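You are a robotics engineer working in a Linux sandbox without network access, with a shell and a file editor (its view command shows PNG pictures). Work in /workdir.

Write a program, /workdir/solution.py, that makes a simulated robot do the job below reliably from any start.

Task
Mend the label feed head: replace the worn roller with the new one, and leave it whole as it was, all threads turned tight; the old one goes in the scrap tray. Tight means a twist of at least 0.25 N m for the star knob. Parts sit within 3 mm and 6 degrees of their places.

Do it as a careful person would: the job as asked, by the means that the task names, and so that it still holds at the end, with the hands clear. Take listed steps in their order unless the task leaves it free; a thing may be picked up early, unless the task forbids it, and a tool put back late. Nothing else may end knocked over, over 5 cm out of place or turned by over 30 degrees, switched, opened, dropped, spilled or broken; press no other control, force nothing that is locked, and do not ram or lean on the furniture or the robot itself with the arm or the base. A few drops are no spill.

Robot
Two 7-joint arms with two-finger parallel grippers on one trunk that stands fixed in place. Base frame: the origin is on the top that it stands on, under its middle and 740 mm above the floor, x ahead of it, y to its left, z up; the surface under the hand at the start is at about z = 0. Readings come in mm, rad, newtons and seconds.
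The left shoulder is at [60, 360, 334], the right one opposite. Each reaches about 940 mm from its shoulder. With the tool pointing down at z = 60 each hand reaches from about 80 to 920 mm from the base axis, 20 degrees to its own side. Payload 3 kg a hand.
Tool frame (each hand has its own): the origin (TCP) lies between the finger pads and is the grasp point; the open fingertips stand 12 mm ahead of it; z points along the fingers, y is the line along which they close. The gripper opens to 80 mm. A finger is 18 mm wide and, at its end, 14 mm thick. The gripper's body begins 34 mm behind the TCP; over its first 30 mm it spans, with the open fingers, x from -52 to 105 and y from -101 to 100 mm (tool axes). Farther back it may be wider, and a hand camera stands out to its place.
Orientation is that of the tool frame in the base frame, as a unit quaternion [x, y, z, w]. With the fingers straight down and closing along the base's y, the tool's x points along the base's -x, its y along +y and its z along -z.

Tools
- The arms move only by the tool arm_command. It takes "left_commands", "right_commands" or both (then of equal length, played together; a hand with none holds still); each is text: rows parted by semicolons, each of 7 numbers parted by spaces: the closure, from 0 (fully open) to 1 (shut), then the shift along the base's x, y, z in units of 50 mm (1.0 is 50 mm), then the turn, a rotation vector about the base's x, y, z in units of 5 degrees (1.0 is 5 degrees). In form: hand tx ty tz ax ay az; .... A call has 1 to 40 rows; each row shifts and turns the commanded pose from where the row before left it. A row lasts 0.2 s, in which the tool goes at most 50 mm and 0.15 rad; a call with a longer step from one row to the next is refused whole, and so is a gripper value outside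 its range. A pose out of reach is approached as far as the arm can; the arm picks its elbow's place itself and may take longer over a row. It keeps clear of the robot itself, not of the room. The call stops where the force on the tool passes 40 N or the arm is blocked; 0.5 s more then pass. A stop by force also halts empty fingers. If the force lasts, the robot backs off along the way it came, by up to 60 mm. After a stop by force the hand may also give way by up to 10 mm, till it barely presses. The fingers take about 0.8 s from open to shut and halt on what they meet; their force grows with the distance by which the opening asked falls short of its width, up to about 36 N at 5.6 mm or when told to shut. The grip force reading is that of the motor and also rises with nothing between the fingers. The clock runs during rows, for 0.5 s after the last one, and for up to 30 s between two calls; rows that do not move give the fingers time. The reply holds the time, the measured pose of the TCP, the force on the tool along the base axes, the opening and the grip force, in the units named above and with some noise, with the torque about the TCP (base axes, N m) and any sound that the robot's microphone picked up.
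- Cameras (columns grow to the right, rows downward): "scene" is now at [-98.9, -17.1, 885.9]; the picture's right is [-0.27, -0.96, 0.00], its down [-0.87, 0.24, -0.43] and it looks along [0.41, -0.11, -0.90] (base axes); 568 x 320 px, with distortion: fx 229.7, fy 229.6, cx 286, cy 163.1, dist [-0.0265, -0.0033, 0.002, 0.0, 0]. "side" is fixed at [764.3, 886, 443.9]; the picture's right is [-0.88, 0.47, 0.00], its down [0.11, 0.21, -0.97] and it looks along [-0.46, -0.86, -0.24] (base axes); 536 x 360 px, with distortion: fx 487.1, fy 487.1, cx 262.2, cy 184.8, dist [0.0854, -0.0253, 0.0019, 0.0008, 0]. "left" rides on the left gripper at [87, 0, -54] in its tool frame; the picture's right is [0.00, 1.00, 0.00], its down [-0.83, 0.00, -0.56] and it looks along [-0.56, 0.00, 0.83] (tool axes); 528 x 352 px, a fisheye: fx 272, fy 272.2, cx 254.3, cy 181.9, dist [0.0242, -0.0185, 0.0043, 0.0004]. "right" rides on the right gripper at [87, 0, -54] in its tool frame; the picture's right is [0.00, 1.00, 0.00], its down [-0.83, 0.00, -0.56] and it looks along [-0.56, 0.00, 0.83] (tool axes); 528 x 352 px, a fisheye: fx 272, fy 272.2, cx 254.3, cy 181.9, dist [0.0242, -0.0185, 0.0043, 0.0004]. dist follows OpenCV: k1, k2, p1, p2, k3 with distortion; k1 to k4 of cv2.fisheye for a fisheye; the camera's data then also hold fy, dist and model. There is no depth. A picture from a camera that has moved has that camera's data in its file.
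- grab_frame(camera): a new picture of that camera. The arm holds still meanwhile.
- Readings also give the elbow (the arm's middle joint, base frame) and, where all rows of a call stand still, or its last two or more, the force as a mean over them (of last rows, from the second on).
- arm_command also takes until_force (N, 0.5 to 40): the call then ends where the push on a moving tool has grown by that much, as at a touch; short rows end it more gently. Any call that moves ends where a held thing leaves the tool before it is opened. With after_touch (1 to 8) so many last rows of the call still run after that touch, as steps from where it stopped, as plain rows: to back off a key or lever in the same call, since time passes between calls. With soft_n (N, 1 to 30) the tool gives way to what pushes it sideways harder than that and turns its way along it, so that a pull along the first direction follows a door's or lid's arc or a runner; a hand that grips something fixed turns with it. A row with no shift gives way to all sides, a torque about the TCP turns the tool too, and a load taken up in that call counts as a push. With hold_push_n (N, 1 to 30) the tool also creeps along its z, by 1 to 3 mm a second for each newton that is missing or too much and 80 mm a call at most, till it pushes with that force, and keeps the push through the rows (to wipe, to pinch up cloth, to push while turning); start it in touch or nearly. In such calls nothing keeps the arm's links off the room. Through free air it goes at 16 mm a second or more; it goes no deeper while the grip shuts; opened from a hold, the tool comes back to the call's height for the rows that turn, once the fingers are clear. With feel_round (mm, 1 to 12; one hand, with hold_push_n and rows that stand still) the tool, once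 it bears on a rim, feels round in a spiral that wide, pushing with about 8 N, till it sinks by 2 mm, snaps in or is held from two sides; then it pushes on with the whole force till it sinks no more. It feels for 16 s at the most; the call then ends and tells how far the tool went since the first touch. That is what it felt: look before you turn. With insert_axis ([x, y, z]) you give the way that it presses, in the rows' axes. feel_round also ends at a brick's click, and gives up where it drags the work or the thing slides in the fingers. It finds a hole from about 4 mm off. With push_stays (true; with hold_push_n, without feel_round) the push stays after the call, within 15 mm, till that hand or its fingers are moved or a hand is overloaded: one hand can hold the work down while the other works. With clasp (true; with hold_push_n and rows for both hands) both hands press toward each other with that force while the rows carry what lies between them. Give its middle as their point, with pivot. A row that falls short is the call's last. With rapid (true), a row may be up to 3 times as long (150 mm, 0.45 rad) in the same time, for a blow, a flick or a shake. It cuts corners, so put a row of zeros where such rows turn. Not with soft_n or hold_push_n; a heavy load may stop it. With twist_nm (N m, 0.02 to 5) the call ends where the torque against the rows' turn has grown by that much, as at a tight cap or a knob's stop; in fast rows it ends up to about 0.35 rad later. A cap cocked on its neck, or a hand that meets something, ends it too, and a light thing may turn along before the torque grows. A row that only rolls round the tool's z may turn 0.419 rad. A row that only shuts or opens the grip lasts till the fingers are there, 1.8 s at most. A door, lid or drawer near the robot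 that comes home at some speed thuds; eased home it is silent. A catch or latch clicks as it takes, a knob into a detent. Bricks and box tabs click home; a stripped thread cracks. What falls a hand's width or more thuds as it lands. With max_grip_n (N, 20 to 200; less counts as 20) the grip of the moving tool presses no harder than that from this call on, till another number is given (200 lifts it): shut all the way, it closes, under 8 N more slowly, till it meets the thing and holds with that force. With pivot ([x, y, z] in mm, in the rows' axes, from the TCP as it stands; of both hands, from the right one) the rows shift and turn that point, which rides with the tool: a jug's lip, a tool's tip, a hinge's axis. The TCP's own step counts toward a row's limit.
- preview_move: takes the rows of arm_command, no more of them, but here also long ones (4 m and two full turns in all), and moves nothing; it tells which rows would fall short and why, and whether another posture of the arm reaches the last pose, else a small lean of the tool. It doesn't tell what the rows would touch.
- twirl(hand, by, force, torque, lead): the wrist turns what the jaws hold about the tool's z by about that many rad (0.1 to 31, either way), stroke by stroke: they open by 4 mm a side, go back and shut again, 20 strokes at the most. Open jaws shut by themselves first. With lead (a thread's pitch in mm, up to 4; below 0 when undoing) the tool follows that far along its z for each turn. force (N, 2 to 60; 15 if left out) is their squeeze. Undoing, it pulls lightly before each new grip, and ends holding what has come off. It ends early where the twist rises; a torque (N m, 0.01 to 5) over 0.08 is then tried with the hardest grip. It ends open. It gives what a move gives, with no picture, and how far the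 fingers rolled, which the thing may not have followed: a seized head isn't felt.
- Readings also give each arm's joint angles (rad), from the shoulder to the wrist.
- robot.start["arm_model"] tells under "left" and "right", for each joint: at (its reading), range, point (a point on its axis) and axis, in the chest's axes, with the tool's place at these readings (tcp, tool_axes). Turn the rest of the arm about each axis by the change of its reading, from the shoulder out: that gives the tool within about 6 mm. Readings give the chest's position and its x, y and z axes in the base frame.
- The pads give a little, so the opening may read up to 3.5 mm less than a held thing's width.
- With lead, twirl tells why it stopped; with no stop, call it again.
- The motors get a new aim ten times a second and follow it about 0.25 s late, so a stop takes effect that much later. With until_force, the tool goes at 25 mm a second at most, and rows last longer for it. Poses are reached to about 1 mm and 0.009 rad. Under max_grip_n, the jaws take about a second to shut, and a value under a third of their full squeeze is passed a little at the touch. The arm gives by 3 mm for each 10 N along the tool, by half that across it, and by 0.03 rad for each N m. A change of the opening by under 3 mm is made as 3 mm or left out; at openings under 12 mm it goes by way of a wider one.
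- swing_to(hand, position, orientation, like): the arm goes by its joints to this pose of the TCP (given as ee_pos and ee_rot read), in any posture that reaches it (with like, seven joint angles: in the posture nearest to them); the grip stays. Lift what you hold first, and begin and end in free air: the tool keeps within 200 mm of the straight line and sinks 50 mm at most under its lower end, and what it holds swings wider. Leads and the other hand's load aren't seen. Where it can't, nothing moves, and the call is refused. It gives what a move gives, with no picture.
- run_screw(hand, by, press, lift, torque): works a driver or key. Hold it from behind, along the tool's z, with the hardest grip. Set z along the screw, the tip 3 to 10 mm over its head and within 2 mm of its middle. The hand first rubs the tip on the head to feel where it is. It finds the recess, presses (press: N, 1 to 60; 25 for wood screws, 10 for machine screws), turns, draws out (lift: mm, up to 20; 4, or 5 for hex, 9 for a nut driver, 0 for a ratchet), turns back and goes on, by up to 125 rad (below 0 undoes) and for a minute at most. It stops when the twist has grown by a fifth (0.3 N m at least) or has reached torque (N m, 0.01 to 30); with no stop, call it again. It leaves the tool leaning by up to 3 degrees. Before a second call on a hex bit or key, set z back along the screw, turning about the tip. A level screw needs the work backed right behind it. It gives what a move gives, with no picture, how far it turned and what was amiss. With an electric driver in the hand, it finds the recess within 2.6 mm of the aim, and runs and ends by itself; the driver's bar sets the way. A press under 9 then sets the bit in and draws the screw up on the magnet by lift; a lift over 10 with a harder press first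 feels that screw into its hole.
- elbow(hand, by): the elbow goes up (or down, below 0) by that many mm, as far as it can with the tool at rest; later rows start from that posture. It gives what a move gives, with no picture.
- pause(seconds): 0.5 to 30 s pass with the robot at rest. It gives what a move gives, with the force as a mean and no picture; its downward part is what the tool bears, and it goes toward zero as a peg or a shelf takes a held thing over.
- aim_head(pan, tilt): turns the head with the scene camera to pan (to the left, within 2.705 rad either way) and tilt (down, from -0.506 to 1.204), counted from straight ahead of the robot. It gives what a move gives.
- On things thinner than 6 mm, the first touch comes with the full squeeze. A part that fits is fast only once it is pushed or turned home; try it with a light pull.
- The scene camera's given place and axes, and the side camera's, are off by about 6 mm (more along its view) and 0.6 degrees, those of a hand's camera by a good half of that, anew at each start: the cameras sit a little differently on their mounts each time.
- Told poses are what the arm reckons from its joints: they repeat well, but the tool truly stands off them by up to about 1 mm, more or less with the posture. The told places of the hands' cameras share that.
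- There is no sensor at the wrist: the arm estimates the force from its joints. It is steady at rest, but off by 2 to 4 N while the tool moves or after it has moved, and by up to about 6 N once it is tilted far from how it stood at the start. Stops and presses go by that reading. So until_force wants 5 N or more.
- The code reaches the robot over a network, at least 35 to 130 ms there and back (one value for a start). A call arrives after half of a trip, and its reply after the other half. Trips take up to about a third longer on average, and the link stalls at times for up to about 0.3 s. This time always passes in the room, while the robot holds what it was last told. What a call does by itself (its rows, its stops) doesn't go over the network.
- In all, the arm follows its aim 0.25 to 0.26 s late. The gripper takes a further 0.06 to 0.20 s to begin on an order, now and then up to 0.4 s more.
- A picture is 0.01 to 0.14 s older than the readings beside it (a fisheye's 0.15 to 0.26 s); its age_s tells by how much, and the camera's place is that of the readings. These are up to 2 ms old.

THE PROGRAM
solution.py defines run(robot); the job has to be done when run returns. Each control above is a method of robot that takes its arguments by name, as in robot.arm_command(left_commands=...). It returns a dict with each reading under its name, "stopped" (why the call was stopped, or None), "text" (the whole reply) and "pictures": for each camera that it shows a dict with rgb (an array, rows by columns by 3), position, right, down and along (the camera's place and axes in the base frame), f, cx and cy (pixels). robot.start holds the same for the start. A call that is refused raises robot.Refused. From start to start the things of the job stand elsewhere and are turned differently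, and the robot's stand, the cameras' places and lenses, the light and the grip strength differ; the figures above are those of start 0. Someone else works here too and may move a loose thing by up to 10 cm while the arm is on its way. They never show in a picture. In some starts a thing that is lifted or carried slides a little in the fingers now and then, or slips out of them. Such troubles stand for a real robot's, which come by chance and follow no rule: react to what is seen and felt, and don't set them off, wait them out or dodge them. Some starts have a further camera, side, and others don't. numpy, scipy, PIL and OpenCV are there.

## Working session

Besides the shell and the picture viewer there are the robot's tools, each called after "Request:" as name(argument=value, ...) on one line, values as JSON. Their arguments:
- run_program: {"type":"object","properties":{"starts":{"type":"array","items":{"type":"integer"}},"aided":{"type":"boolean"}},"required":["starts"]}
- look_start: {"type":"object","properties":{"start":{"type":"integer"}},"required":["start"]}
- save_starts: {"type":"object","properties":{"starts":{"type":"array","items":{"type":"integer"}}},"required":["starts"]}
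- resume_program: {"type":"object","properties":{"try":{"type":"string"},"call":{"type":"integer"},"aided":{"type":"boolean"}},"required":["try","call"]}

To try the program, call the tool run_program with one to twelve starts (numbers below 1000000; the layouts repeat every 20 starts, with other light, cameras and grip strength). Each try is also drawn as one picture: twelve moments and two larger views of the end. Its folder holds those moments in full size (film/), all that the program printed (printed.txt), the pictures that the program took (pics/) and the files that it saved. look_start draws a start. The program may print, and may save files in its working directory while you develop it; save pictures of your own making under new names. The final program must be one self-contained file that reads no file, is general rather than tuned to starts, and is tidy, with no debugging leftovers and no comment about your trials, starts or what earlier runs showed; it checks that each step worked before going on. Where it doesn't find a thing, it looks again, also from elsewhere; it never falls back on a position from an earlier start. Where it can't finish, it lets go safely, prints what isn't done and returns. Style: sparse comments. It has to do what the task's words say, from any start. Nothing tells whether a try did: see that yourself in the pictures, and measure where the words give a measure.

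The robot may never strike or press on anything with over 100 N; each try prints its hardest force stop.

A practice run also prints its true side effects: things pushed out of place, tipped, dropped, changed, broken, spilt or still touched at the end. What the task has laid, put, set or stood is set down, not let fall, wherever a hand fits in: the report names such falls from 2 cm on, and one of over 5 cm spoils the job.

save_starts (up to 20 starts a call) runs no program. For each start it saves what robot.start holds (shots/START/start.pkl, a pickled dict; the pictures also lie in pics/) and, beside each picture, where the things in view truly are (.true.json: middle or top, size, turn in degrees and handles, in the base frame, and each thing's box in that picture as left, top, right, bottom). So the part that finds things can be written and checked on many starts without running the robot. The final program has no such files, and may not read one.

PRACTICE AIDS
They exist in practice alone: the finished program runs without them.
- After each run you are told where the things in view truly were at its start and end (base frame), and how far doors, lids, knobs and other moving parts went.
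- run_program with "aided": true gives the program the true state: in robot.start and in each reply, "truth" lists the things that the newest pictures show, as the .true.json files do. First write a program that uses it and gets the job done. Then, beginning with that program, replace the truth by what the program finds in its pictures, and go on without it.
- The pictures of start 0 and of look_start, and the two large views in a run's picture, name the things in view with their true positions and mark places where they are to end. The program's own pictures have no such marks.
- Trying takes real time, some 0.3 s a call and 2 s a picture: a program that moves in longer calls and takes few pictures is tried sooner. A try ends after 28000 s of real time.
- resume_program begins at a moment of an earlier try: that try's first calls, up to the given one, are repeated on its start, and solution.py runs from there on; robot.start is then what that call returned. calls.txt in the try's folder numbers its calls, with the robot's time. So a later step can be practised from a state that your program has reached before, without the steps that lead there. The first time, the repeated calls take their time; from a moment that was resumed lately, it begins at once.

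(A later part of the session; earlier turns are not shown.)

View /workdir/tmp/scenes0.png

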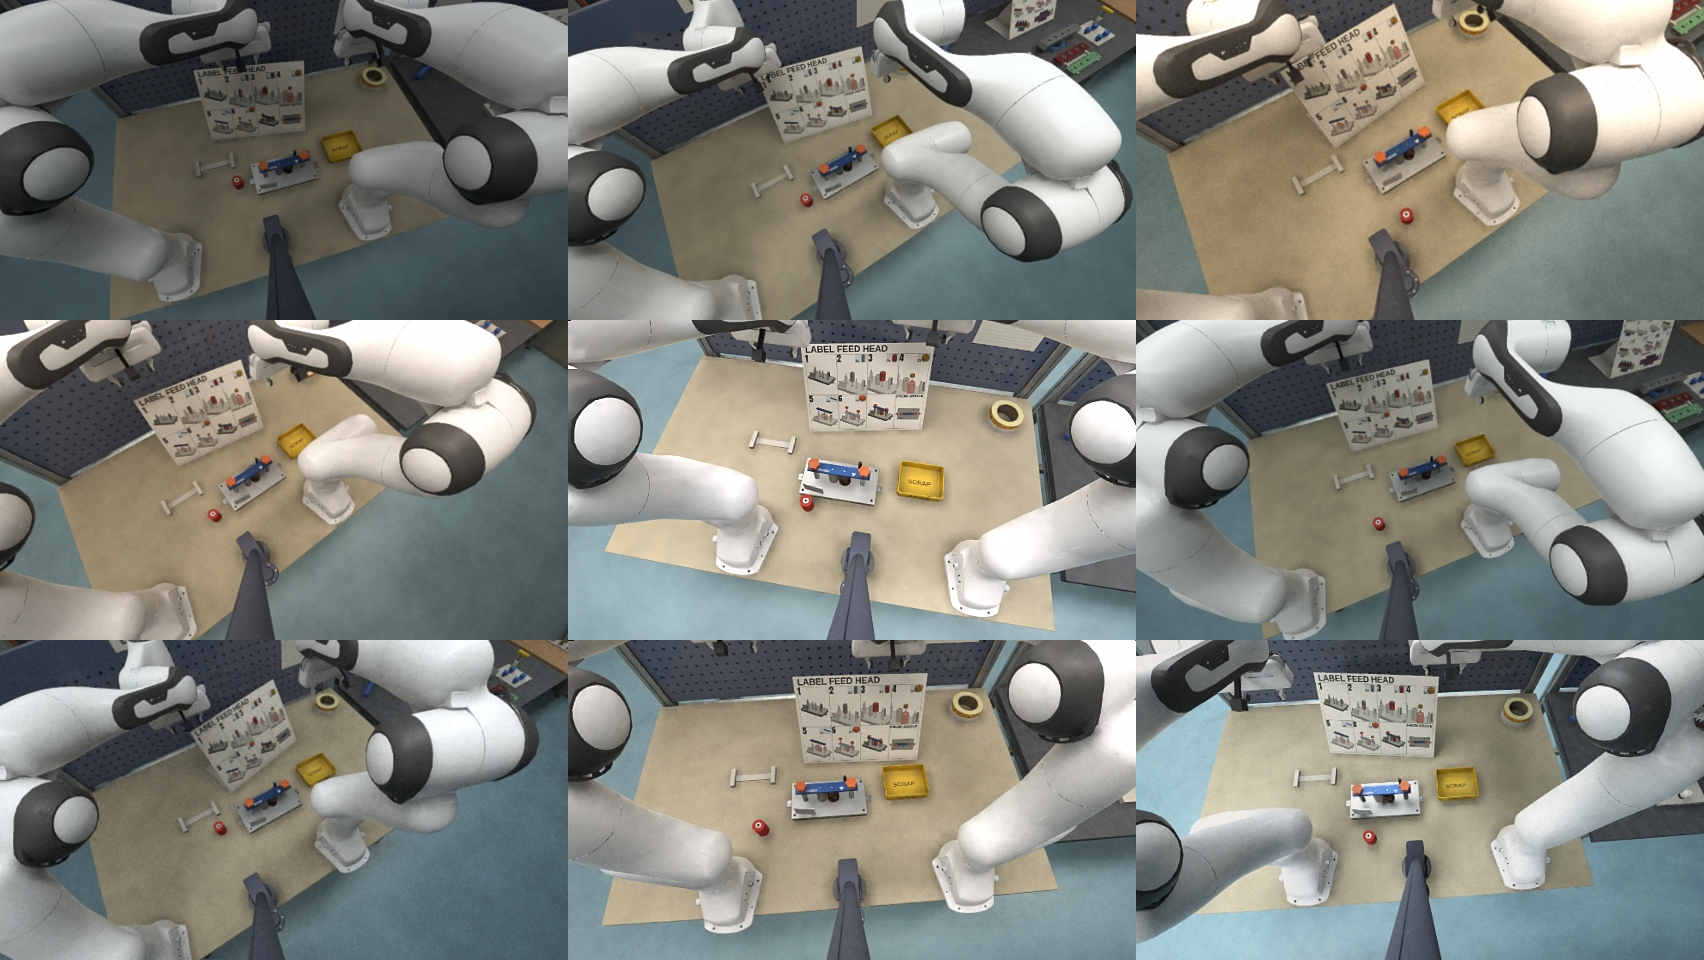

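View /workdir/tmp/scenes9.png

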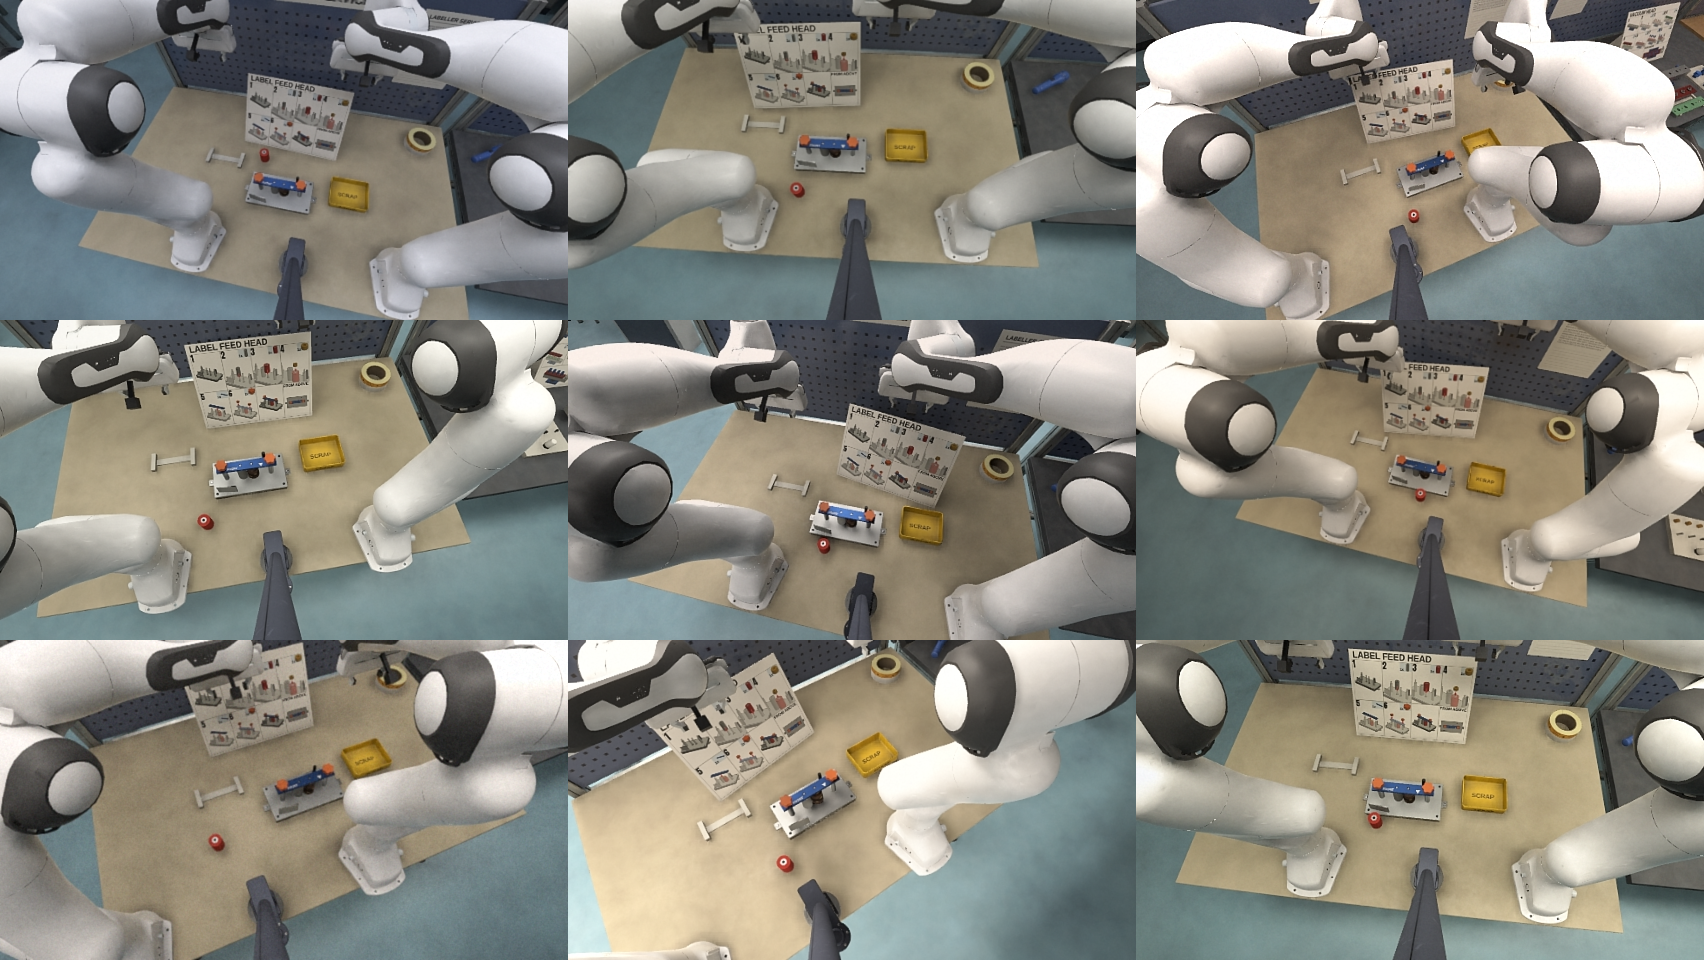

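```bash
cd /workdir; cat > lib0.py <<'EOF'
import numpy as np, cv2, pickle, time
from scipy.spatial.transform import Rotation as Rot

DOWN = Rot.from_quat([0, 1, 0, 0])
def ori(yaw=0, pitch=0, roll=0):
    return Rot.from_euler('z', yaw, degrees=True) * Rot.from_euler('x', roll, degrees=True) * Rot.from_euler('y', -pitch, degrees=True) * DOWN

class Arm:
    def __init__(s, robot, hand, st):
        s.r, s.h, s.st = robot, hand, st
        s.grip = 0.0
    def pos(s): return np.array(s.st['last'][s.h + '_ee_pos'], float)
    def rot(s): return Rot.from_quat(s.st['last'][s.h + '_ee_rot'])
    def show(s, tag=''):
        r = s.st['last']; h = s.h
        print(f"{tag} t={r['time_s']} {h} pos={r[h+'_ee_pos']} rv={np.round((s.rot()*DOWN.inv()).as_rotvec(degrees=True),2)} F={r[h+'_wrist_force']} M={r[h+'_moment']} w={r[h+'_gripper_width']} g={r[h+'_grasp_force']} stop={r['stopped']} pics={list(r.get('pictures',{}))}")
    def rows(s, rows, **kw):
        txt = ';'.join(' '.join(f'{v:.5f}' for v in r) for r in rows)
        s.st['last'] = s.r.arm_command(**{s.h + '_commands': txt}, **kw)
        return s.st['last']
    def move(s, p=None, R=None, grip=None, step=35, still=1, **kw):
        if grip is not None: s.grip = grip
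        d = np.zeros(3) if p is None else np.array(p, float) - s.pos()
        rv = np.zeros(3) if R is None else (R * s.rot().inv()).as_rotvec()
        n = int(max(1, np.ceil(np.linalg.norm(d) / step), np.ceil(np.linalg.norm(rv) / 0.14)))
        rows = [[s.grip, *(d / n / 50), *(np.degrees(rv) / n / 5)]] * n + [[s.grip, 0, 0, 0, 0, 0, 0]] * still
        return s.rows(rows, **kw)
    def snap(s, name, cam=None):
        r = s.r.grab_frame(camera=cam or s.h)
        p = r['pictures'][cam or s.h]
        pickle.dump(dict(pic=p, read={k: v for k, v in s.st['last'].items() if k != 'pictures'}), open(name + '.pkl', 'wb'))
        return p
EOF
cat lib0.py > solution.py; cat >> solution.py <<'EOF'

def run(robot):
    st = {'last': robot.start}
    L, R = Arm(robot, 'left', st), Arm(robot, 'right', st)
    print([m for m in dir(robot) if not m.startswith('_')])
    r = L.move([330, -24, 390]); L.show(); print(r['text']); print(r.keys())
    L.move([380, -30, 230], ori(-9, 36)); L.show()
    L.snap('leaf0')
    L.move([440, 60, 220], ori(-9, 36)); L.show()
    L.snap('leaf1')
    L.move([420, -130, 220], ori(-9, 36)); L.show()
    L.snap('leaf2')
    L.move([255, -100, 230], ori(0, 0)); L.show()
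    L.snap('head0')
    L.move([255, -100, 170], ori(0, 0)); L.show()
    L.snap('head1')
    L.move([200, -100, 170], ori(0, -25)); L.show()
    L.snap('head2')
    L.move([190, -100, 120], ori(0, 20)); L.show()
    L.snap('head3')
    L.move([255, -100, 250], ori(0, 0)); L.show()
    L.move([255, 0, 170], ori(-90, 0)); L.show()
    L.snap('head4')
    L.move([255, 91, 110], ori(0, 0)); L.show()
    L.snap('new0')
    L.move([370, 170, 110], ori(0, 0)); L.show()
    r = robot.grab_frame(camera='left'); print(r.keys()); print(r['text'])
EOF
```

```text
(no output)
```

Request:
run_program(starts=[0], aided=true)

```text
start 0: the program ran to its end; ended at 24 s after 22 calls; force stops 0; side effects: none; picture: runs/002_start0/film.png
truly, at the start (base frame, mm): drive roller middle [255.0, -80.0, 63.0], turned -90.0 degrees; new roller middle [256.0, 91.0, 28.0], turned 152.0 degrees; blue bridge middle [255.0, -100.0, 102.0], turned -90.0 degrees; star knob middle [255.0, -22.0, 117.0], turned -90.0 degrees; star knob middle [255.0, -178.0, 117.0], turned -90.0 degrees; worn roller middle [255.0, -117.0, 57.0], turned -90.0 degrees; scrap tray top [300.0, -370.0, 4.0], turned -90.0 degrees; leaflet middle [558.0, -56.0, 133.0], turned -99.0 degrees; scrap tray middle [300.0, -370.0, 19.0], turned -90.0 degrees; parts rest middle [370.0, 170.0, 8.0], turned -90.0 degrees
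truly, at the end (base frame, mm): drive roller middle [255.0, -80.0, 63.0], turned -90.0 degrees; new roller middle [256.0, 91.0, 28.0], turned 152.0 degrees; blue bridge middle [255.0, -100.0, 102.0], turned -90.0 degrees; star knob middle [255.0, -22.0, 117.0], turned -90.0 degrees; star knob middle [255.0, -178.0, 117.0], turned -90.0 degrees; worn roller middle [255.0, -117.0, 57.0], turned -90.0 degrees; scrap tray top [300.0, -370.0, 4.0], turned -90.0 degrees; parts rest middle [370.0, 170.0, 8.0], turned -90.0 degrees; leaflet middle [558.0, -56.0, 133.0], turned -99.0 degrees; scrap tray middle [300.0, -370.0, 19.0], turned -90.0 degrees
e_pos: [411.5, -403.1, 380.5]
right_ee_rot: [0.0, 1.0, 0.0, 0.001]
right_wrist_force: [0.5, 0.5, -0.6]
right_moment: [-0.06, 0.04, -0.02]
right_gripper_width: 79.9
right_grasp_force: 0.2
right_joint angles: [-0.098, -0.644, -0.021, 2.552, -0.014, 1.232, -0.108]
right_elbow: [-63.8, -350.0, 636.0]
left joints allow a turn about the tool's z of: [4.712, -1.222]
chest position: [-0.1, -0.1, 334.2]
chest axes: [[1.0, 0.0, 0.0], [0.0, 1.0, 0.0], [0.0, 0.0, 1.0]]
head pan, tilt: [-0.272, 1.131]
dict_keys(['stopped', 'text', 'time_s', 'left_ee_pos', 'left_ee_rot', 'left_wrist_force', 'left_moment', 'left_gripper_width', 'left_grasp_force', 'left_joint angles', 'left_elbow', 'right_ee_pos', 'right_ee_rot', 'right_wrist_force', 'right_moment', 'right_gripper_width', 'right_grasp_force', 'right_joint angles', 'right_elbow', "left joints allow a turn about the tool's z of", 'chest position', 'chest axes', 'head pan, tilt', 'truth', 'pictures'])
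 t=3.6 left pos=[380.4, -30.4, 230.3] rv=[ -2.68 -35.78  -8.51] F=[-0.2, 2.4, 0.0] M=[-0.23, 0.0, 0.07] w=79.9 g=0.1 stop=None pics=[]
 t=5.2 left pos=[439.8, 60.8, 219.9] rv=[ -3.03 -35.81  -8.75] F=[-0.6, 2.0, -0.5] M=[-0.22, -0.28, 0.17] w=79.9 g=0.1 stop=None pics=[]
 t=7.2 left pos=[419.7, -130.6, 220.0] rv=[ -2.8  -36.14  -8.63] F=[0.4, 2.6, 0.2] M=[-0.24, 0.02, -0.11] w=79.9 g=0.1 stop=None pics=[]
 t=9.1 left pos=[255.1, -100.4, 229.5] rv=[-0.23  0.   -0.23] F=[0.8, 0.2, 0.3] M=[0.0, 0.01, -0.03] w=79.9 g=0.1 stop=None pics=[]
 t=10.3 left pos=[254.7, -99.7, 169.7] rv=[0.46 0.   0.23] F=[0.7, 0.7, 0.6] M=[-0.1, 0.12, 0.25] w=79.9 g=0.0 stop=None pics=[]
 t=11.9 left pos=[200.5, -100.4, 170.7] rv=[-0.46 25.07 -0.12] F=[0.8, 1.0, -0.5] M=[-0.13, 0.15, -0.02] w=79.9 g=0.1 stop=None pics=[]
 t=13.9 left pos=[190.0, -99.2, 119.6] rv=[  0.23 -20.04   0.  ] F=[-0.3, 2.3, 0.0] M=[-0.33, -0.04, 0.01] w=79.9 g=0.0 stop=None pics=[]
 t=15.8 left pos=[254.1, -100.1, 250.1] rv=[-0.23  0.34 -0.34] F=[-0.3, 1.4, -0.4] M=[-0.22, -0.11, 0.02] w=79.9 g=0.1 stop=None pics=[]
 t=18.9 left pos=[255.9, -0.6, 169.0] rv=[ -0.25  -0.76 -89.84] F=[-0.1, 0.8, 0.5] M=[-0.14, -0.14, 0.24] w=79.9 g=0.0 stop=None pics=[]
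 t=22.2 left pos=[254.7, 90.6, 110.9] rv=[-0.23  0.46  0.11] F=[-0.7, 0.0, 0.2] M=[0.01, -0.14, 0.14] w=79.9 g=0.1 stop=None pics=[]
 t=23.8 left pos=[370.2, 170.4, 109.9] rv=[ 0.11 -0.11  0.34] F=[-0.4, 0.0, 0.2] M=[-0.2, -0.05, 0.11] w=79.9 g=0.1 stop=None pics=[]
dict_keys(['stopped', 'text', 'taken', 'truth', 'pictures'])
taken
```

```bash
cd /workdir; ls -R runs/002_start0 | head -80; cat runs/002_start0/calls.txt | cut -c1-200; head -20 runs/002_start0/printed.txt
```

```text
runs/002_start0:
calls.txt
film
film.png
head0.pkl
head1.pkl
head2.pkl
head3.pkl
head4.pkl
leaf0.pkl
leaf1.pkl
leaf2.pkl
new0.pkl
pics
printed.txt
solution.py

runs/002_start0/film:
00_0s.png
01_0s.png
02_5s.png
03_5s.png
04_10s.png
05_10s.png
06_16s.png
07_16s.png
08_22s.png
09_22s.png
10_24s.png
11_24s.png

runs/002_start0/pics:
000_left.json
000_left.png
000_right.json
000_right.png
000_scene.json
000_scene.png
000_side.json
000_side.png
003_left.json
003_left.png
006_left.json
006_left.png
008_left.json
008_left.png
010_left.json
010_left.png
013_left.json
013_left.png
015_left.json
015_left.png
017_left.json
017_left.png
021_left.json
021_left.png
024_left.json
024_left.png
026_left.json
026_left.png
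1 1.8 s arm_command
2 3.6 s arm_command
3 3.6 s grab_frame
4 5.2 s arm_command
5 5.3 s grab_frame
6 7.2 s arm_command
7 7.3 s grab_frame
8 9.1 s arm_command
9 9.1 s grab_frame
10 10.3 s arm_command
11 10.4 s grab_frame
12 11.9 s arm_command
13 12.0 s grab_frame
14 13.9 s arm_command
15 14.0 s grab_frame
16 15.8 s arm_command
17 18.9 s arm_command
18 19.0 s grab_frame
19 22.2 s arm_command
20 22.2 s grab_frame
21 23.8 s arm_command
22 23.9 s grab_frame
['Refused', 'start']
 t=1.8 left pos=[330.2, -23.9, 389.8] rv=[ 0.   -0.11  0.  ] F=[-0.6, 0.8, 0.8] M=[0.08, -0.1, -0.08] w=79.9 g=0.1 stop=None pics=[]
time_s: 1.8
left_ee_pos: [330.2, -23.9, 389.8]
left_ee_rot: [0.0, 1.0, 0.0, 0.001]
left_wrist_force: [-0.6, 0.8, 0.8]
left_moment: [0.08, -0.1, -0.08]
left_gripper_width: 79.9
left_grasp_force: 0.1
left_joint angles: [0.733, -0.279, 0.206, 2.218, 0.059, 1.197, 0.909]
left_elbow: [41.1, 354.1, 660.0]
right_ee_pos: [411.5, -403.1, 380.5]
right_ee_rot: [0.0, 1.0, 0.0, 0.001]
right_wrist_force: [0.5, 0.5, -0.6]
right_moment: [-0.06, 0.04, -0.02]
right_gripper_width: 79.9
right_grasp_force: 0.2
right_joint angles: [-0.098, -0.644, -0.021, 2.552, -0.014, 1.232, -0.108]
right_elbow: [-63.8, -350.0, 636.0]
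left joints allow a turn about the tool's z of: [4.712, -1.222]
```

```bash
cd /workdir; cat > mont.py <<'EOF'
import sys,cv2,numpy as np,pickle
# mont.py out cols scale flip files...
out,cols,sc,flip=sys.argv[1],int(sys.argv[2]),float(sys.argv[3]),int(sys.argv[4])
ims=[]
for f in sys.argv[5:]:
    im=pickle.load(open(f,'rb'))['pic']['rgb'][...,::-1] if f.endswith('.pkl') else cv2.imread(f)
    if flip: im=im[::-1,::-1]
    im=cv2.resize(np.ascontiguousarray(im),None,fx=sc,fy=sc,interpolation=cv2.INTER_CUBIC)
    cv2.putText(im,'/'.join(f.split('/')[-3:])[-40:],(5,15),0,0.5,(0,255,0),1)
    ims.append(im)
h=max(i.shape[0] for i in ims);w=max(i.shape[1] for i in ims)
ims=[cv2.copyMakeBorder(i,0,h-i.shape[0],0,w-i.shape[1],0) for i in ims]
while len(ims)%cols: ims.append(np.zeros_like(ims[0]))
cv2.imwrite(out,np.vstack([np.hstack(ims[k:k+cols]) for k in range(0,len(ims),cols)]))
EOF
D=runs/002_start0; python3 mont.py tmp/a.png 1 2.5 1 $D/leaf0.pkl; python3 mont.py tmp/b.png 1 2.5 1 $D/leaf1.pkl $D/leaf2.pkl;  python3 mont.py tmp/c.png 2 1.7 1 $D/head*.pkl $D/new0.pkl
```

```text
(no output)
```

View /workdir/tmp/a.png

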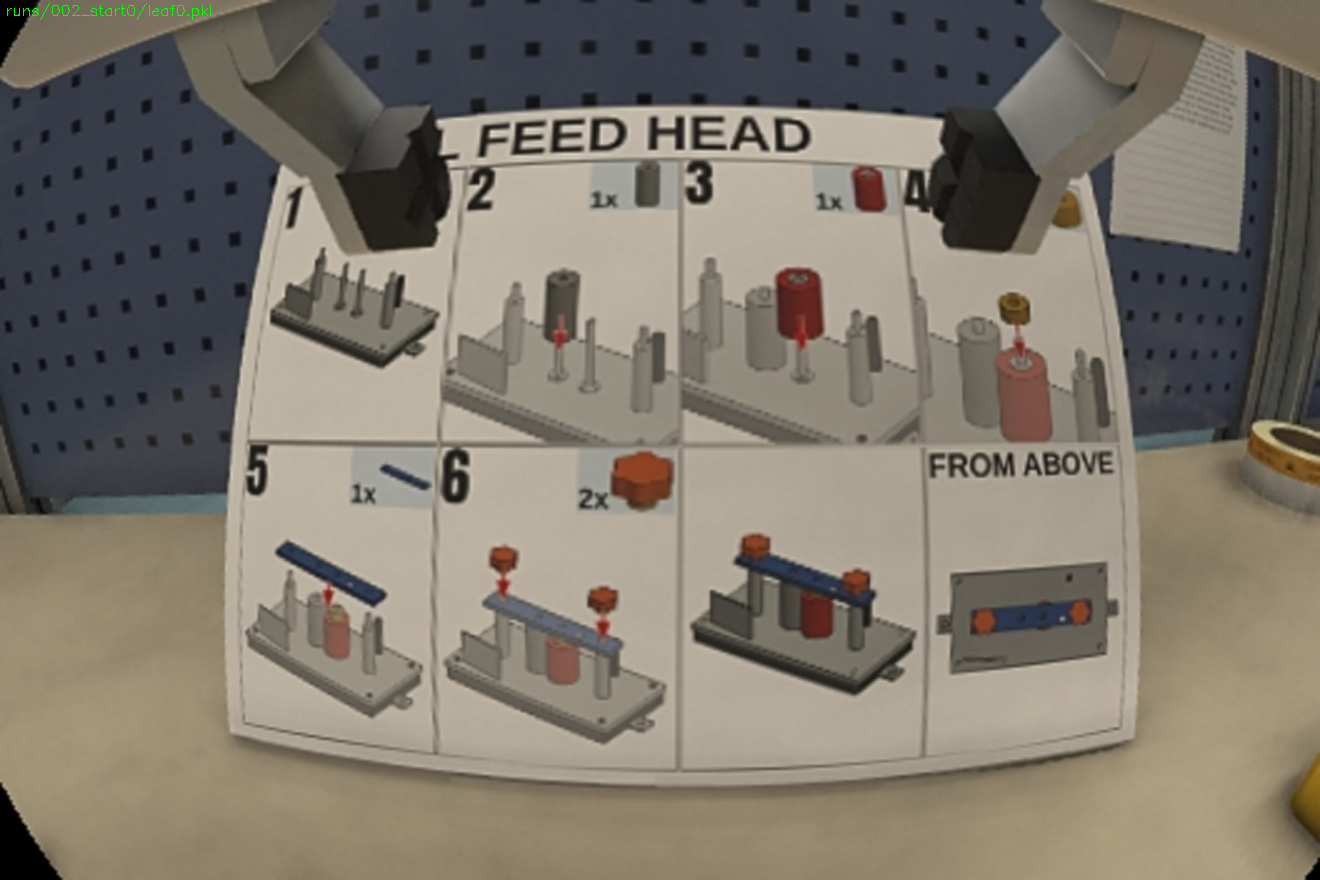

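View /workdir/tmp/c.png

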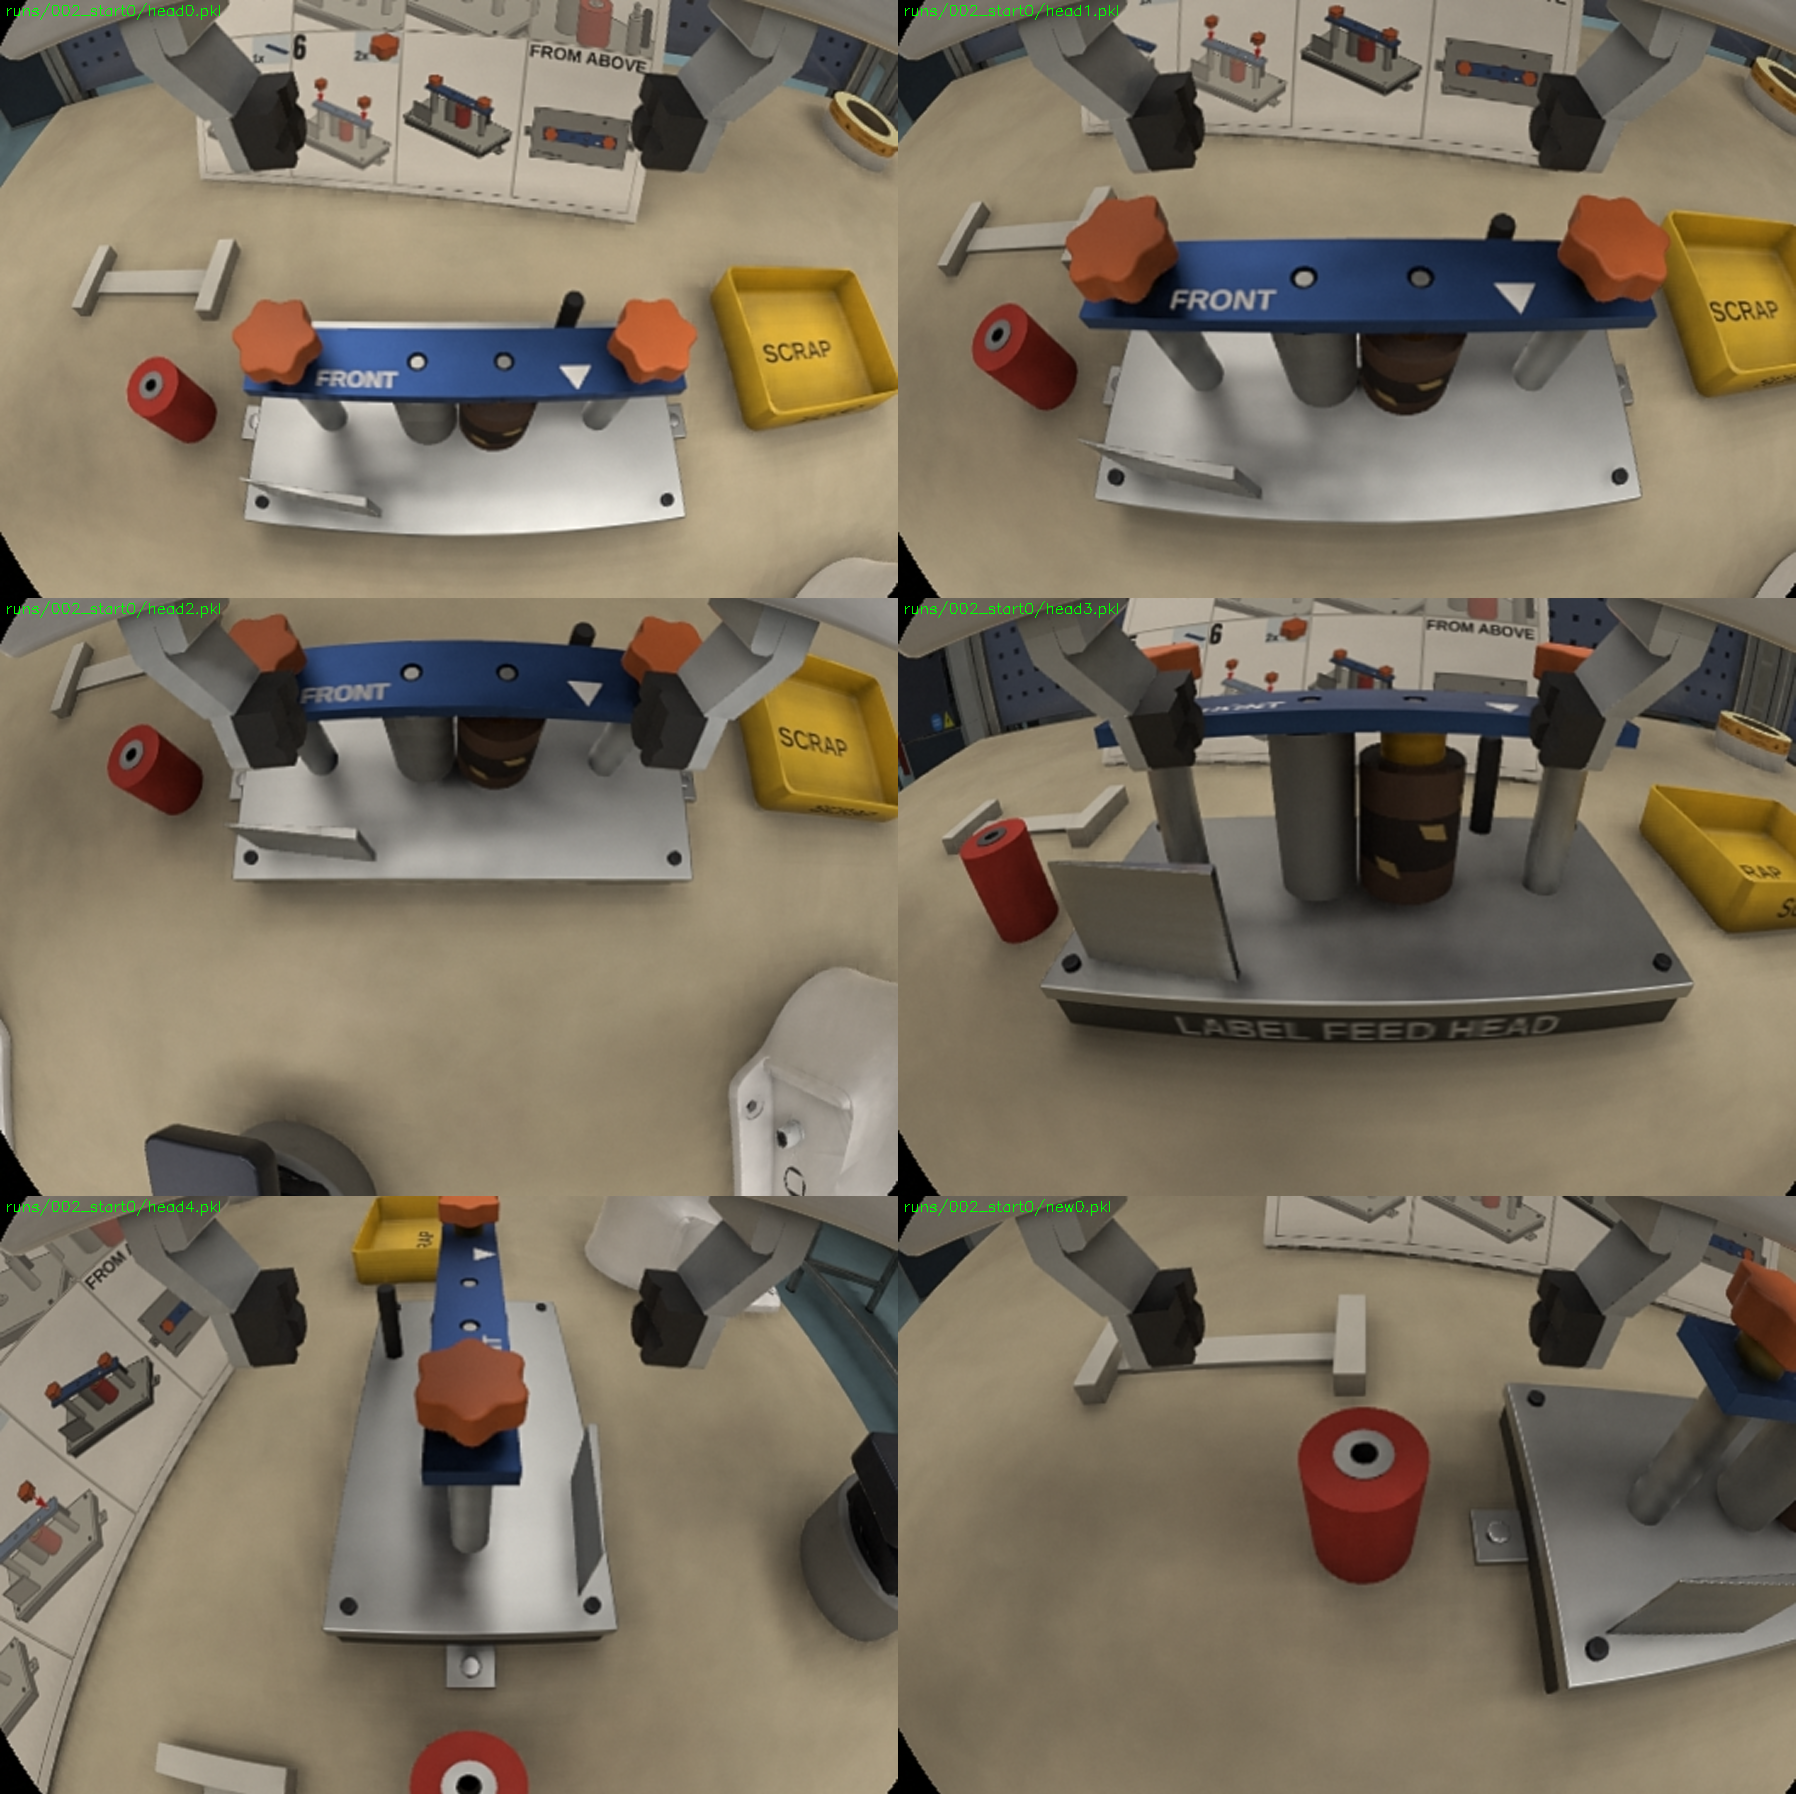

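View /workdir/runs/002_start0/film.png

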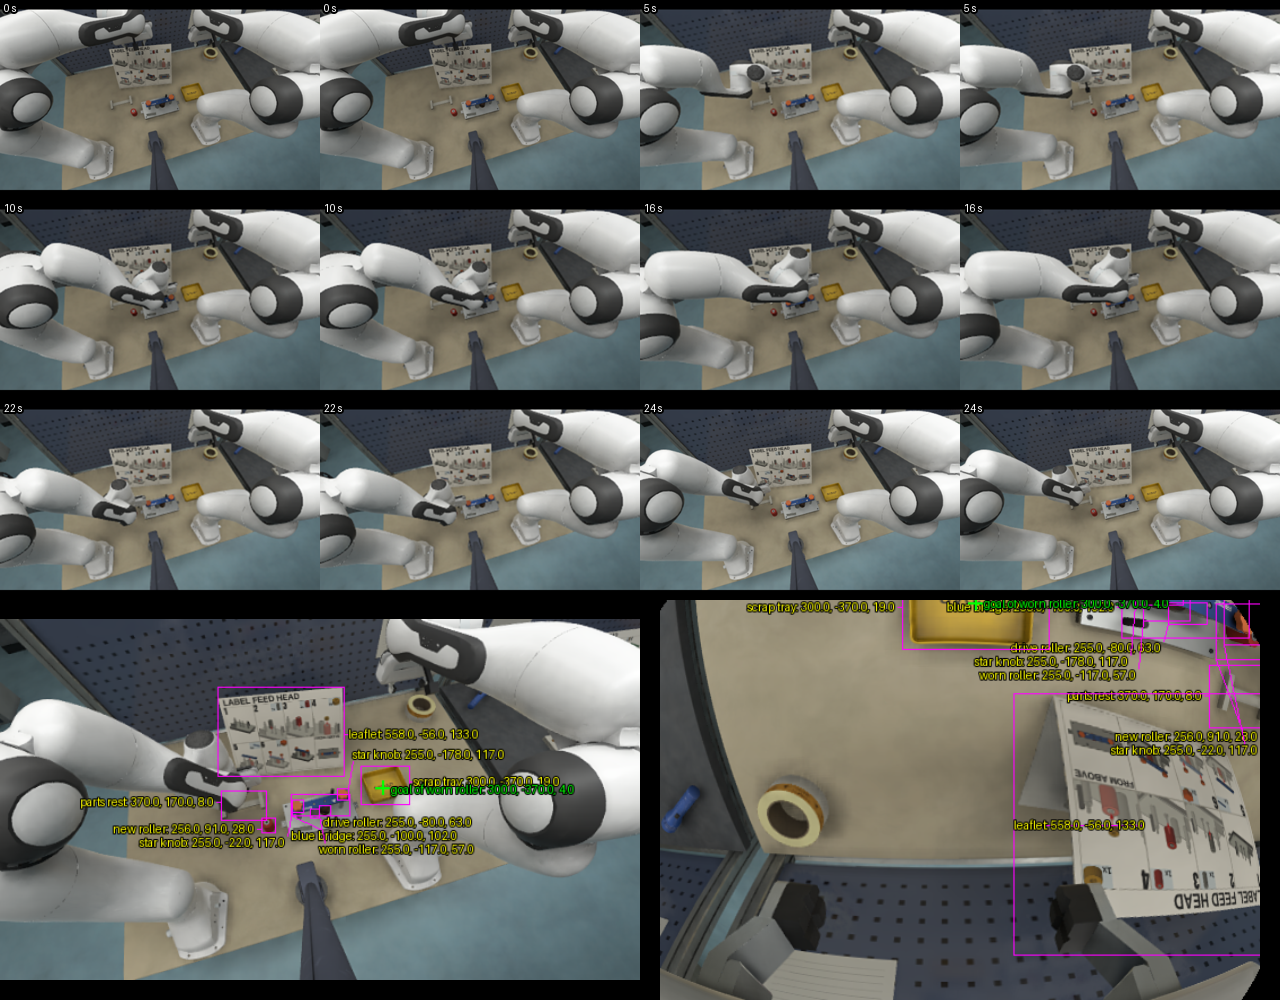

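```bash
cd /workdir; cat >> lib0.py <<'EOF'
    def call(s, name, **kw):
        r = getattr(s.r, name)(**kw); s.st['last'] = r
        print('  >>', name, kw, '|', extra(r))
        return r
def extra(r):
    return [l for l in r['text'].split('\n') if not l.startswith(('left_', 'right_', 'chest', 'head pan', 'time_s'))]
def truth(r, names=('knob', 'bridge', 'collar', 'worn', 'new')):
    for t in r.get('truth', []):
        if any(n in t['name'] for n in names): print('     T', t['name'], t.get('centre'), t['size'], t['yaw'], t.get('tilt'), t.get('foot_top_z'))
EOF
cat lib0.py > solution.py; cat >> solution.py <<'EOF'

def run(robot):
    st = {'last': robot.start}
    L, R = Arm(robot, 'left', st), Arm(robot, 'right', st)
    def obs(n):
        R.snap('o_' + n); L.snap('h_' + n)
        r = robot.grab_frame(camera='right'); truth(r)
    R.move([350, -300, 330], ori(120, 45)); R.move([350, -290, 200], ori(120, 45)); R.show()
    L.move([330, -24, 390])
    L.move([255, -22, 200], ori(-90)); L.move([255, -22, 200], ori(-90)); L.show()
    obs('0')
    L.move([255, -22, 126], ori(-90)); L.move([255, -22, 126], ori(-90)); L.show()
    obs('1')
    L.move(grip=1, still=3); L.show()
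    obs('2')
    r = L.call('twirl', hand='left', by=-6.28, force=30, lead=-1.25, torque=1.0); L.show()
    obs('3')
    for i in range(3):
        r = L.call('twirl', hand='left', by=-12.56, force=30, lead=-1.25, torque=1.0); L.show()
        obs('4%d' % i)
        if r['left_gripper_width'] < 36: break
EOF
```

```text
(no output)
```

Request:
run_program(starts=[0], aided=true)

```text
start 0: the program ran to its end; ended at 224 s after 33 calls; force stops 0; side effects: star knob is still touched; picture: runs/003_start0/film.png
truly, at the start (base frame, mm): drive roller middle [255.0, -80.0, 63.0], turned -90.0 degrees; new roller middle [256.0, 91.0, 28.0], turned 152.0 degrees; blue bridge middle [255.0, -100.0, 102.0], turned -90.0 degrees; star knob middle [255.0, -22.0, 117.0], turned -90.0 degrees; star knob middle [255.0, -178.0, 117.0], turned -90.0 degrees; worn roller middle [255.0, -117.0, 57.0], turned -90.0 degrees; scrap tray top [300.0, -370.0, 4.0], turned -90.0 degrees; leaflet middle [558.0, -56.0, 133.0], turned -99.0 degrees; scrap tray middle [300.0, -370.0, 19.0], turned -90.0 degrees; parts rest middle [370.0, 170.0, 8.0], turned -90.0 degrees
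truly, at the end (base frame, mm): drive roller middle [255.0, -80.0, 63.0], turned -90.0 degrees; new roller middle [256.0, 91.0, 28.0], turned 152.0 degrees; brass collar middle [255.0, -117.0, 91.0], turned -90.0 degrees; blue bridge middle [255.0, -100.0, 102.0], turned -90.0 degrees; star knob middle [255.0, -22.0, 130.0], turned 29.0 degrees; star knob middle [255.0, -178.0, 117.0], turned -90.0 degrees; worn roller middle [255.0, -117.0, 57.0], turned -90.0 degrees; scrap tray top [300.0, -370.0, 4.0], turned -90.0 degrees; scrap tray middle [300.0, -370.0, 19.0], turned -90.0 degrees; parts rest middle [370.0, 170.0, 8.0], turned -90.0 degrees; leaflet middle [558.0, -56.0, 133.0], turned -99.0 degrees
5.0, -178.0, 117.0] [37.0, 32.0, 23.0] -90.0 0 [106.0, 129.0]
     T worn roller [255.0, -117.0, 57.0] [40.0, 40.0, 56.0] -90.0 0 [29.0, 85.0]
  >> twirl {'hand': 'left', 'by': -12.56, 'force': 30, 'lead': -1.25, 'torque': 1.0} | ['fingers rolled: -12.566', 'strokes: 6']
 t=120.1 left pos=[255.0, -21.7, 128.1] rv=[ -1.4    0.51 -90.4 ] F=[0.4, -0.1, -0.1] M=[-0.2, 0.06, 0.06] w=48.4 g=0.0 stop=None pics=[]
     T new roller [256.0, 91.0, 28.0] [40.0, 40.0, 56.0] 152.0 0 [0.0, 56.0]
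     T brass collar [255.0, -117.0, 91.0] [24.0, 24.0, 12.0] -90.0 0 [85.0, 97.0]
     T blue bridge [255.0, -100.0, 102.0] [196.0, 32.0, 8.0] -90.0 0 [98.0, 106.0]
     T star knob [255.0, -22.0, 121.0] [37.0, 32.0, 23.0] -90.0 0 [110.0, 133.0]
     T star knob [255.0, -178.0, 117.0] [37.0, 32.0, 23.0] -90.0 0 [106.0, 129.0]
     T worn roller [255.0, -117.0, 57.0] [40.0, 40.0, 56.0] -90.0 0 [29.0, 85.0]
  >> twirl {'hand': 'left', 'by': -12.56, 'force': 30, 'lead': -1.25, 'torque': 1.0} | ['fingers rolled: -12.566', 'strokes: 6']
 t=187.0 left pos=[255.2, -21.2, 131.1] rv=[ -0.89  -0.13 -90.4 ] F=[-0.1, -0.1, -0.2] M=[-0.06, -0.08, 0.09] w=48.4 g=0.0 stop=None pics=[]
     T new roller [256.0, 91.0, 28.0] [40.0, 40.0, 56.0] 152.0 0 [0.0, 56.0]
     T brass collar [255.0, -117.0, 91.0] [24.0, 24.0, 12.0] -90.0 0 [85.0, 97.0]
     T blue bridge [255.0, -100.0, 102.0] [196.0, 32.0, 8.0] -90.0 0 [98.0, 106.0]
     T star knob [255.0, -22.0, 124.0] [37.0, 32.0, 23.0] -91.0 0 [112.0, 135.0]
     T star knob [255.0, -178.0, 117.0] [37.0, 32.0, 23.0] -90.0 0 [106.0, 129.0]
     T worn roller [255.0, -117.0, 57.0] [40.0, 40.0, 56.0] -90.0 0 [29.0, 85.0]
  >> twirl {'hand': 'left', 'by': -12.56, 'force': 30, 'lead': -1.25, 'torque': 1.0} | ['fingers rolled: -8.378', 'strokes: 4', 'stopped: it has come off its thread and is still held']
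 t=223.5 left pos=[254.8, -22.0, 137.0] rv=[-0.23 -0.58 29.32] F=[-0.1, 0.6, -0.9] M=[-0.06, 0.07, -0.07] w=31.4 g=28.0 stop=it has come off its thread and is still held pics=[]
     T new roller [256.0, 91.0, 28.0] [40.0, 40.0, 56.0] 152.0 0 [0.0, 56.0]
     T brass collar [255.0, -117.0, 91.0] [24.0, 24.0, 12.0] -90.0 0 [85.0, 97.0]
     T blue bridge [255.0, -100.0, 102.0] [196.0, 32.0, 8.0] -90.0 0 [98.0, 106.0]
     T star knob [255.0, -22.0, 130.0] [37.0, 32.0, 23.0] 29.0 1 [118.0, 142.0]
     T star knob [255.0, -178.0, 117.0] [37.0, 32.0, 23.0] -90.0 0 [106.0, 129.0]
     T worn roller [255.0, -117.0, 57.0] [40.0, 40.0, 56.0] -90.0 0 [29.0, 85.0]
```

```bash
cd /workdir; D=runs/003_start0; grep -v "T \(new\|worn\|brass\|blue\)" $D/printed.txt | head -30; python3 mont.py tmp/c.png 2 1.7 1 $D/o_0.pkl $D/o_1.pkl $D/h_1.pkl $D/h_2.pkl $D/o_42.pkl $D/h_42.pkl
```

```text
 t=5.6 right pos=[349.3, -290.2, 199.7] rv=[ 46.92 -26.77 112.87] F=[-0.2, -1.4, -2.7] M=[0.19, 0.28, -0.08] w=79.9 g=0.0 stop=None pics=[]
 t=11.4 left pos=[254.8, -21.9, 199.4] rv=[ -0.38   0.   -89.84] F=[1.3, 0.8, 1.5] M=[-0.04, 0.1, 0.12] w=79.9 g=0.0 stop=None pics=[]
     T star knob [255.0, -22.0, 117.0] [37.0, 32.0, 23.0] -90.0 0 [106.0, 129.0]
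     T star knob [255.0, -178.0, 117.0] [37.0, 32.0, 23.0] -90.0 0 [106.0, 129.0]
 t=14.0 left pos=[255.3, -22.1, 125.5] rv=[ -0.38   0.13 -90.08] F=[-1.0, 1.5, 0.6] M=[-0.32, -0.15, 0.16] w=79.9 g=0.1 stop=None pics=[]
     T star knob [255.0, -22.0, 117.0] [37.0, 32.0, 23.0] -90.0 0 [106.0, 129.0]
     T star knob [255.0, -178.0, 117.0] [37.0, 32.0, 23.0] -90.0 0 [106.0, 129.0]
 t=16.2 left pos=[255.2, -22.1, 125.5] rv=[ -0.25   0.25 -90.08] F=[-2.1, 1.9, 1.1] M=[-0.36, -0.01, 0.16] w=31.4 g=35.6 stop=None pics=[]
     T star knob [255.0, -22.0, 117.0] [37.0, 32.0, 23.0] -90.0 0 [106.0, 129.0]
     T star knob [255.0, -178.0, 117.0] [37.0, 32.0, 23.0] -90.0 0 [106.0, 129.0]
  >> twirl {'hand': 'left', 'by': -6.28, 'force': 30, 'lead': -1.25, 'torque': 1.0} | ['fingers rolled: -6.283', 'strokes: 4']
 t=53.7 left pos=[255.1, -21.8, 126.2] rv=[ -0.25   0.51 -90.  ] F=[-0.1, 0.3, -0.2] M=[-0.07, -0.05, 0.08] w=48.3 g=0.1 stop=None pics=[]
     T star knob [255.0, -22.0, 119.0] [37.0, 32.0, 23.0] -90.0 0 [107.0, 130.0]
     T star knob [255.0, -178.0, 117.0] [37.0, 32.0, 23.0] -90.0 0 [106.0, 129.0]
  >> twirl {'hand': 'left', 'by': -12.56, 'force': 30, 'lead': -1.25, 'torque': 1.0} | ['fingers rolled: -12.566', 'strokes: 6']
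 t=120.1 left pos=[255.0, -21.7, 128.1] rv=[ -1.4    0.51 -90.4 ] F=[0.4, -0.1, -0.1] M=[-0.2, 0.06, 0.06] w=48.4 g=0.0 stop=None pics=[]
     T star knob [255.0, -22.0, 121.0] [37.0, 32.0, 23.0] -90.0 0 [110.0, 133.0]
     T star knob [255.0, -178.0, 117.0] [37.0, 32.0, 23.0] -90.0 0 [106.0, 129.0]
  >> twirl {'hand': 'left', 'by': -12.56, 'force': 30, 'lead': -1.25, 'torque': 1.0} | ['fingers rolled: -12.566', 'strokes: 6']
 t=187.0 left pos=[255.2, -21.2, 131.1] rv=[ -0.89  -0.13 -90.4 ] F=[-0.1, -0.1, -0.2] M=[-0.06, -0.08, 0.09] w=48.4 g=0.0 stop=None pics=[]
     T star knob [255.0, -22.0, 124.0] [37.0, 32.0, 23.0] -91.0 0 [112.0, 135.0]
     T star knob [255.0, -178.0, 117.0] [37.0, 32.0, 23.0] -90.0 0 [106.0, 129.0]
  >> twirl {'hand': 'left', 'by': -12.56, 'force': 30, 'lead': -1.25, 'torque': 1.0} | ['fingers rolled: -8.378', 'strokes: 4', 'stopped: it has come off its thread and is still held']
 t=223.5 left pos=[254.8, -22.0, 137.0] rv=[-0.23 -0.58 29.32] F=[-0.1, 0.6, -0.9] M=[-0.06, 0.07, -0.07] w=31.4 g=28.0 stop=it has come off its thread and is still held pics=[]
     T star knob [255.0, -22.0, 130.0] [37.0, 32.0, 23.0] 29.0 1 [118.0, 142.0]
     T star knob [255.0, -178.0, 117.0] [37.0, 32.0, 23.0] -90.0 0 [106.0, 129.0]
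```

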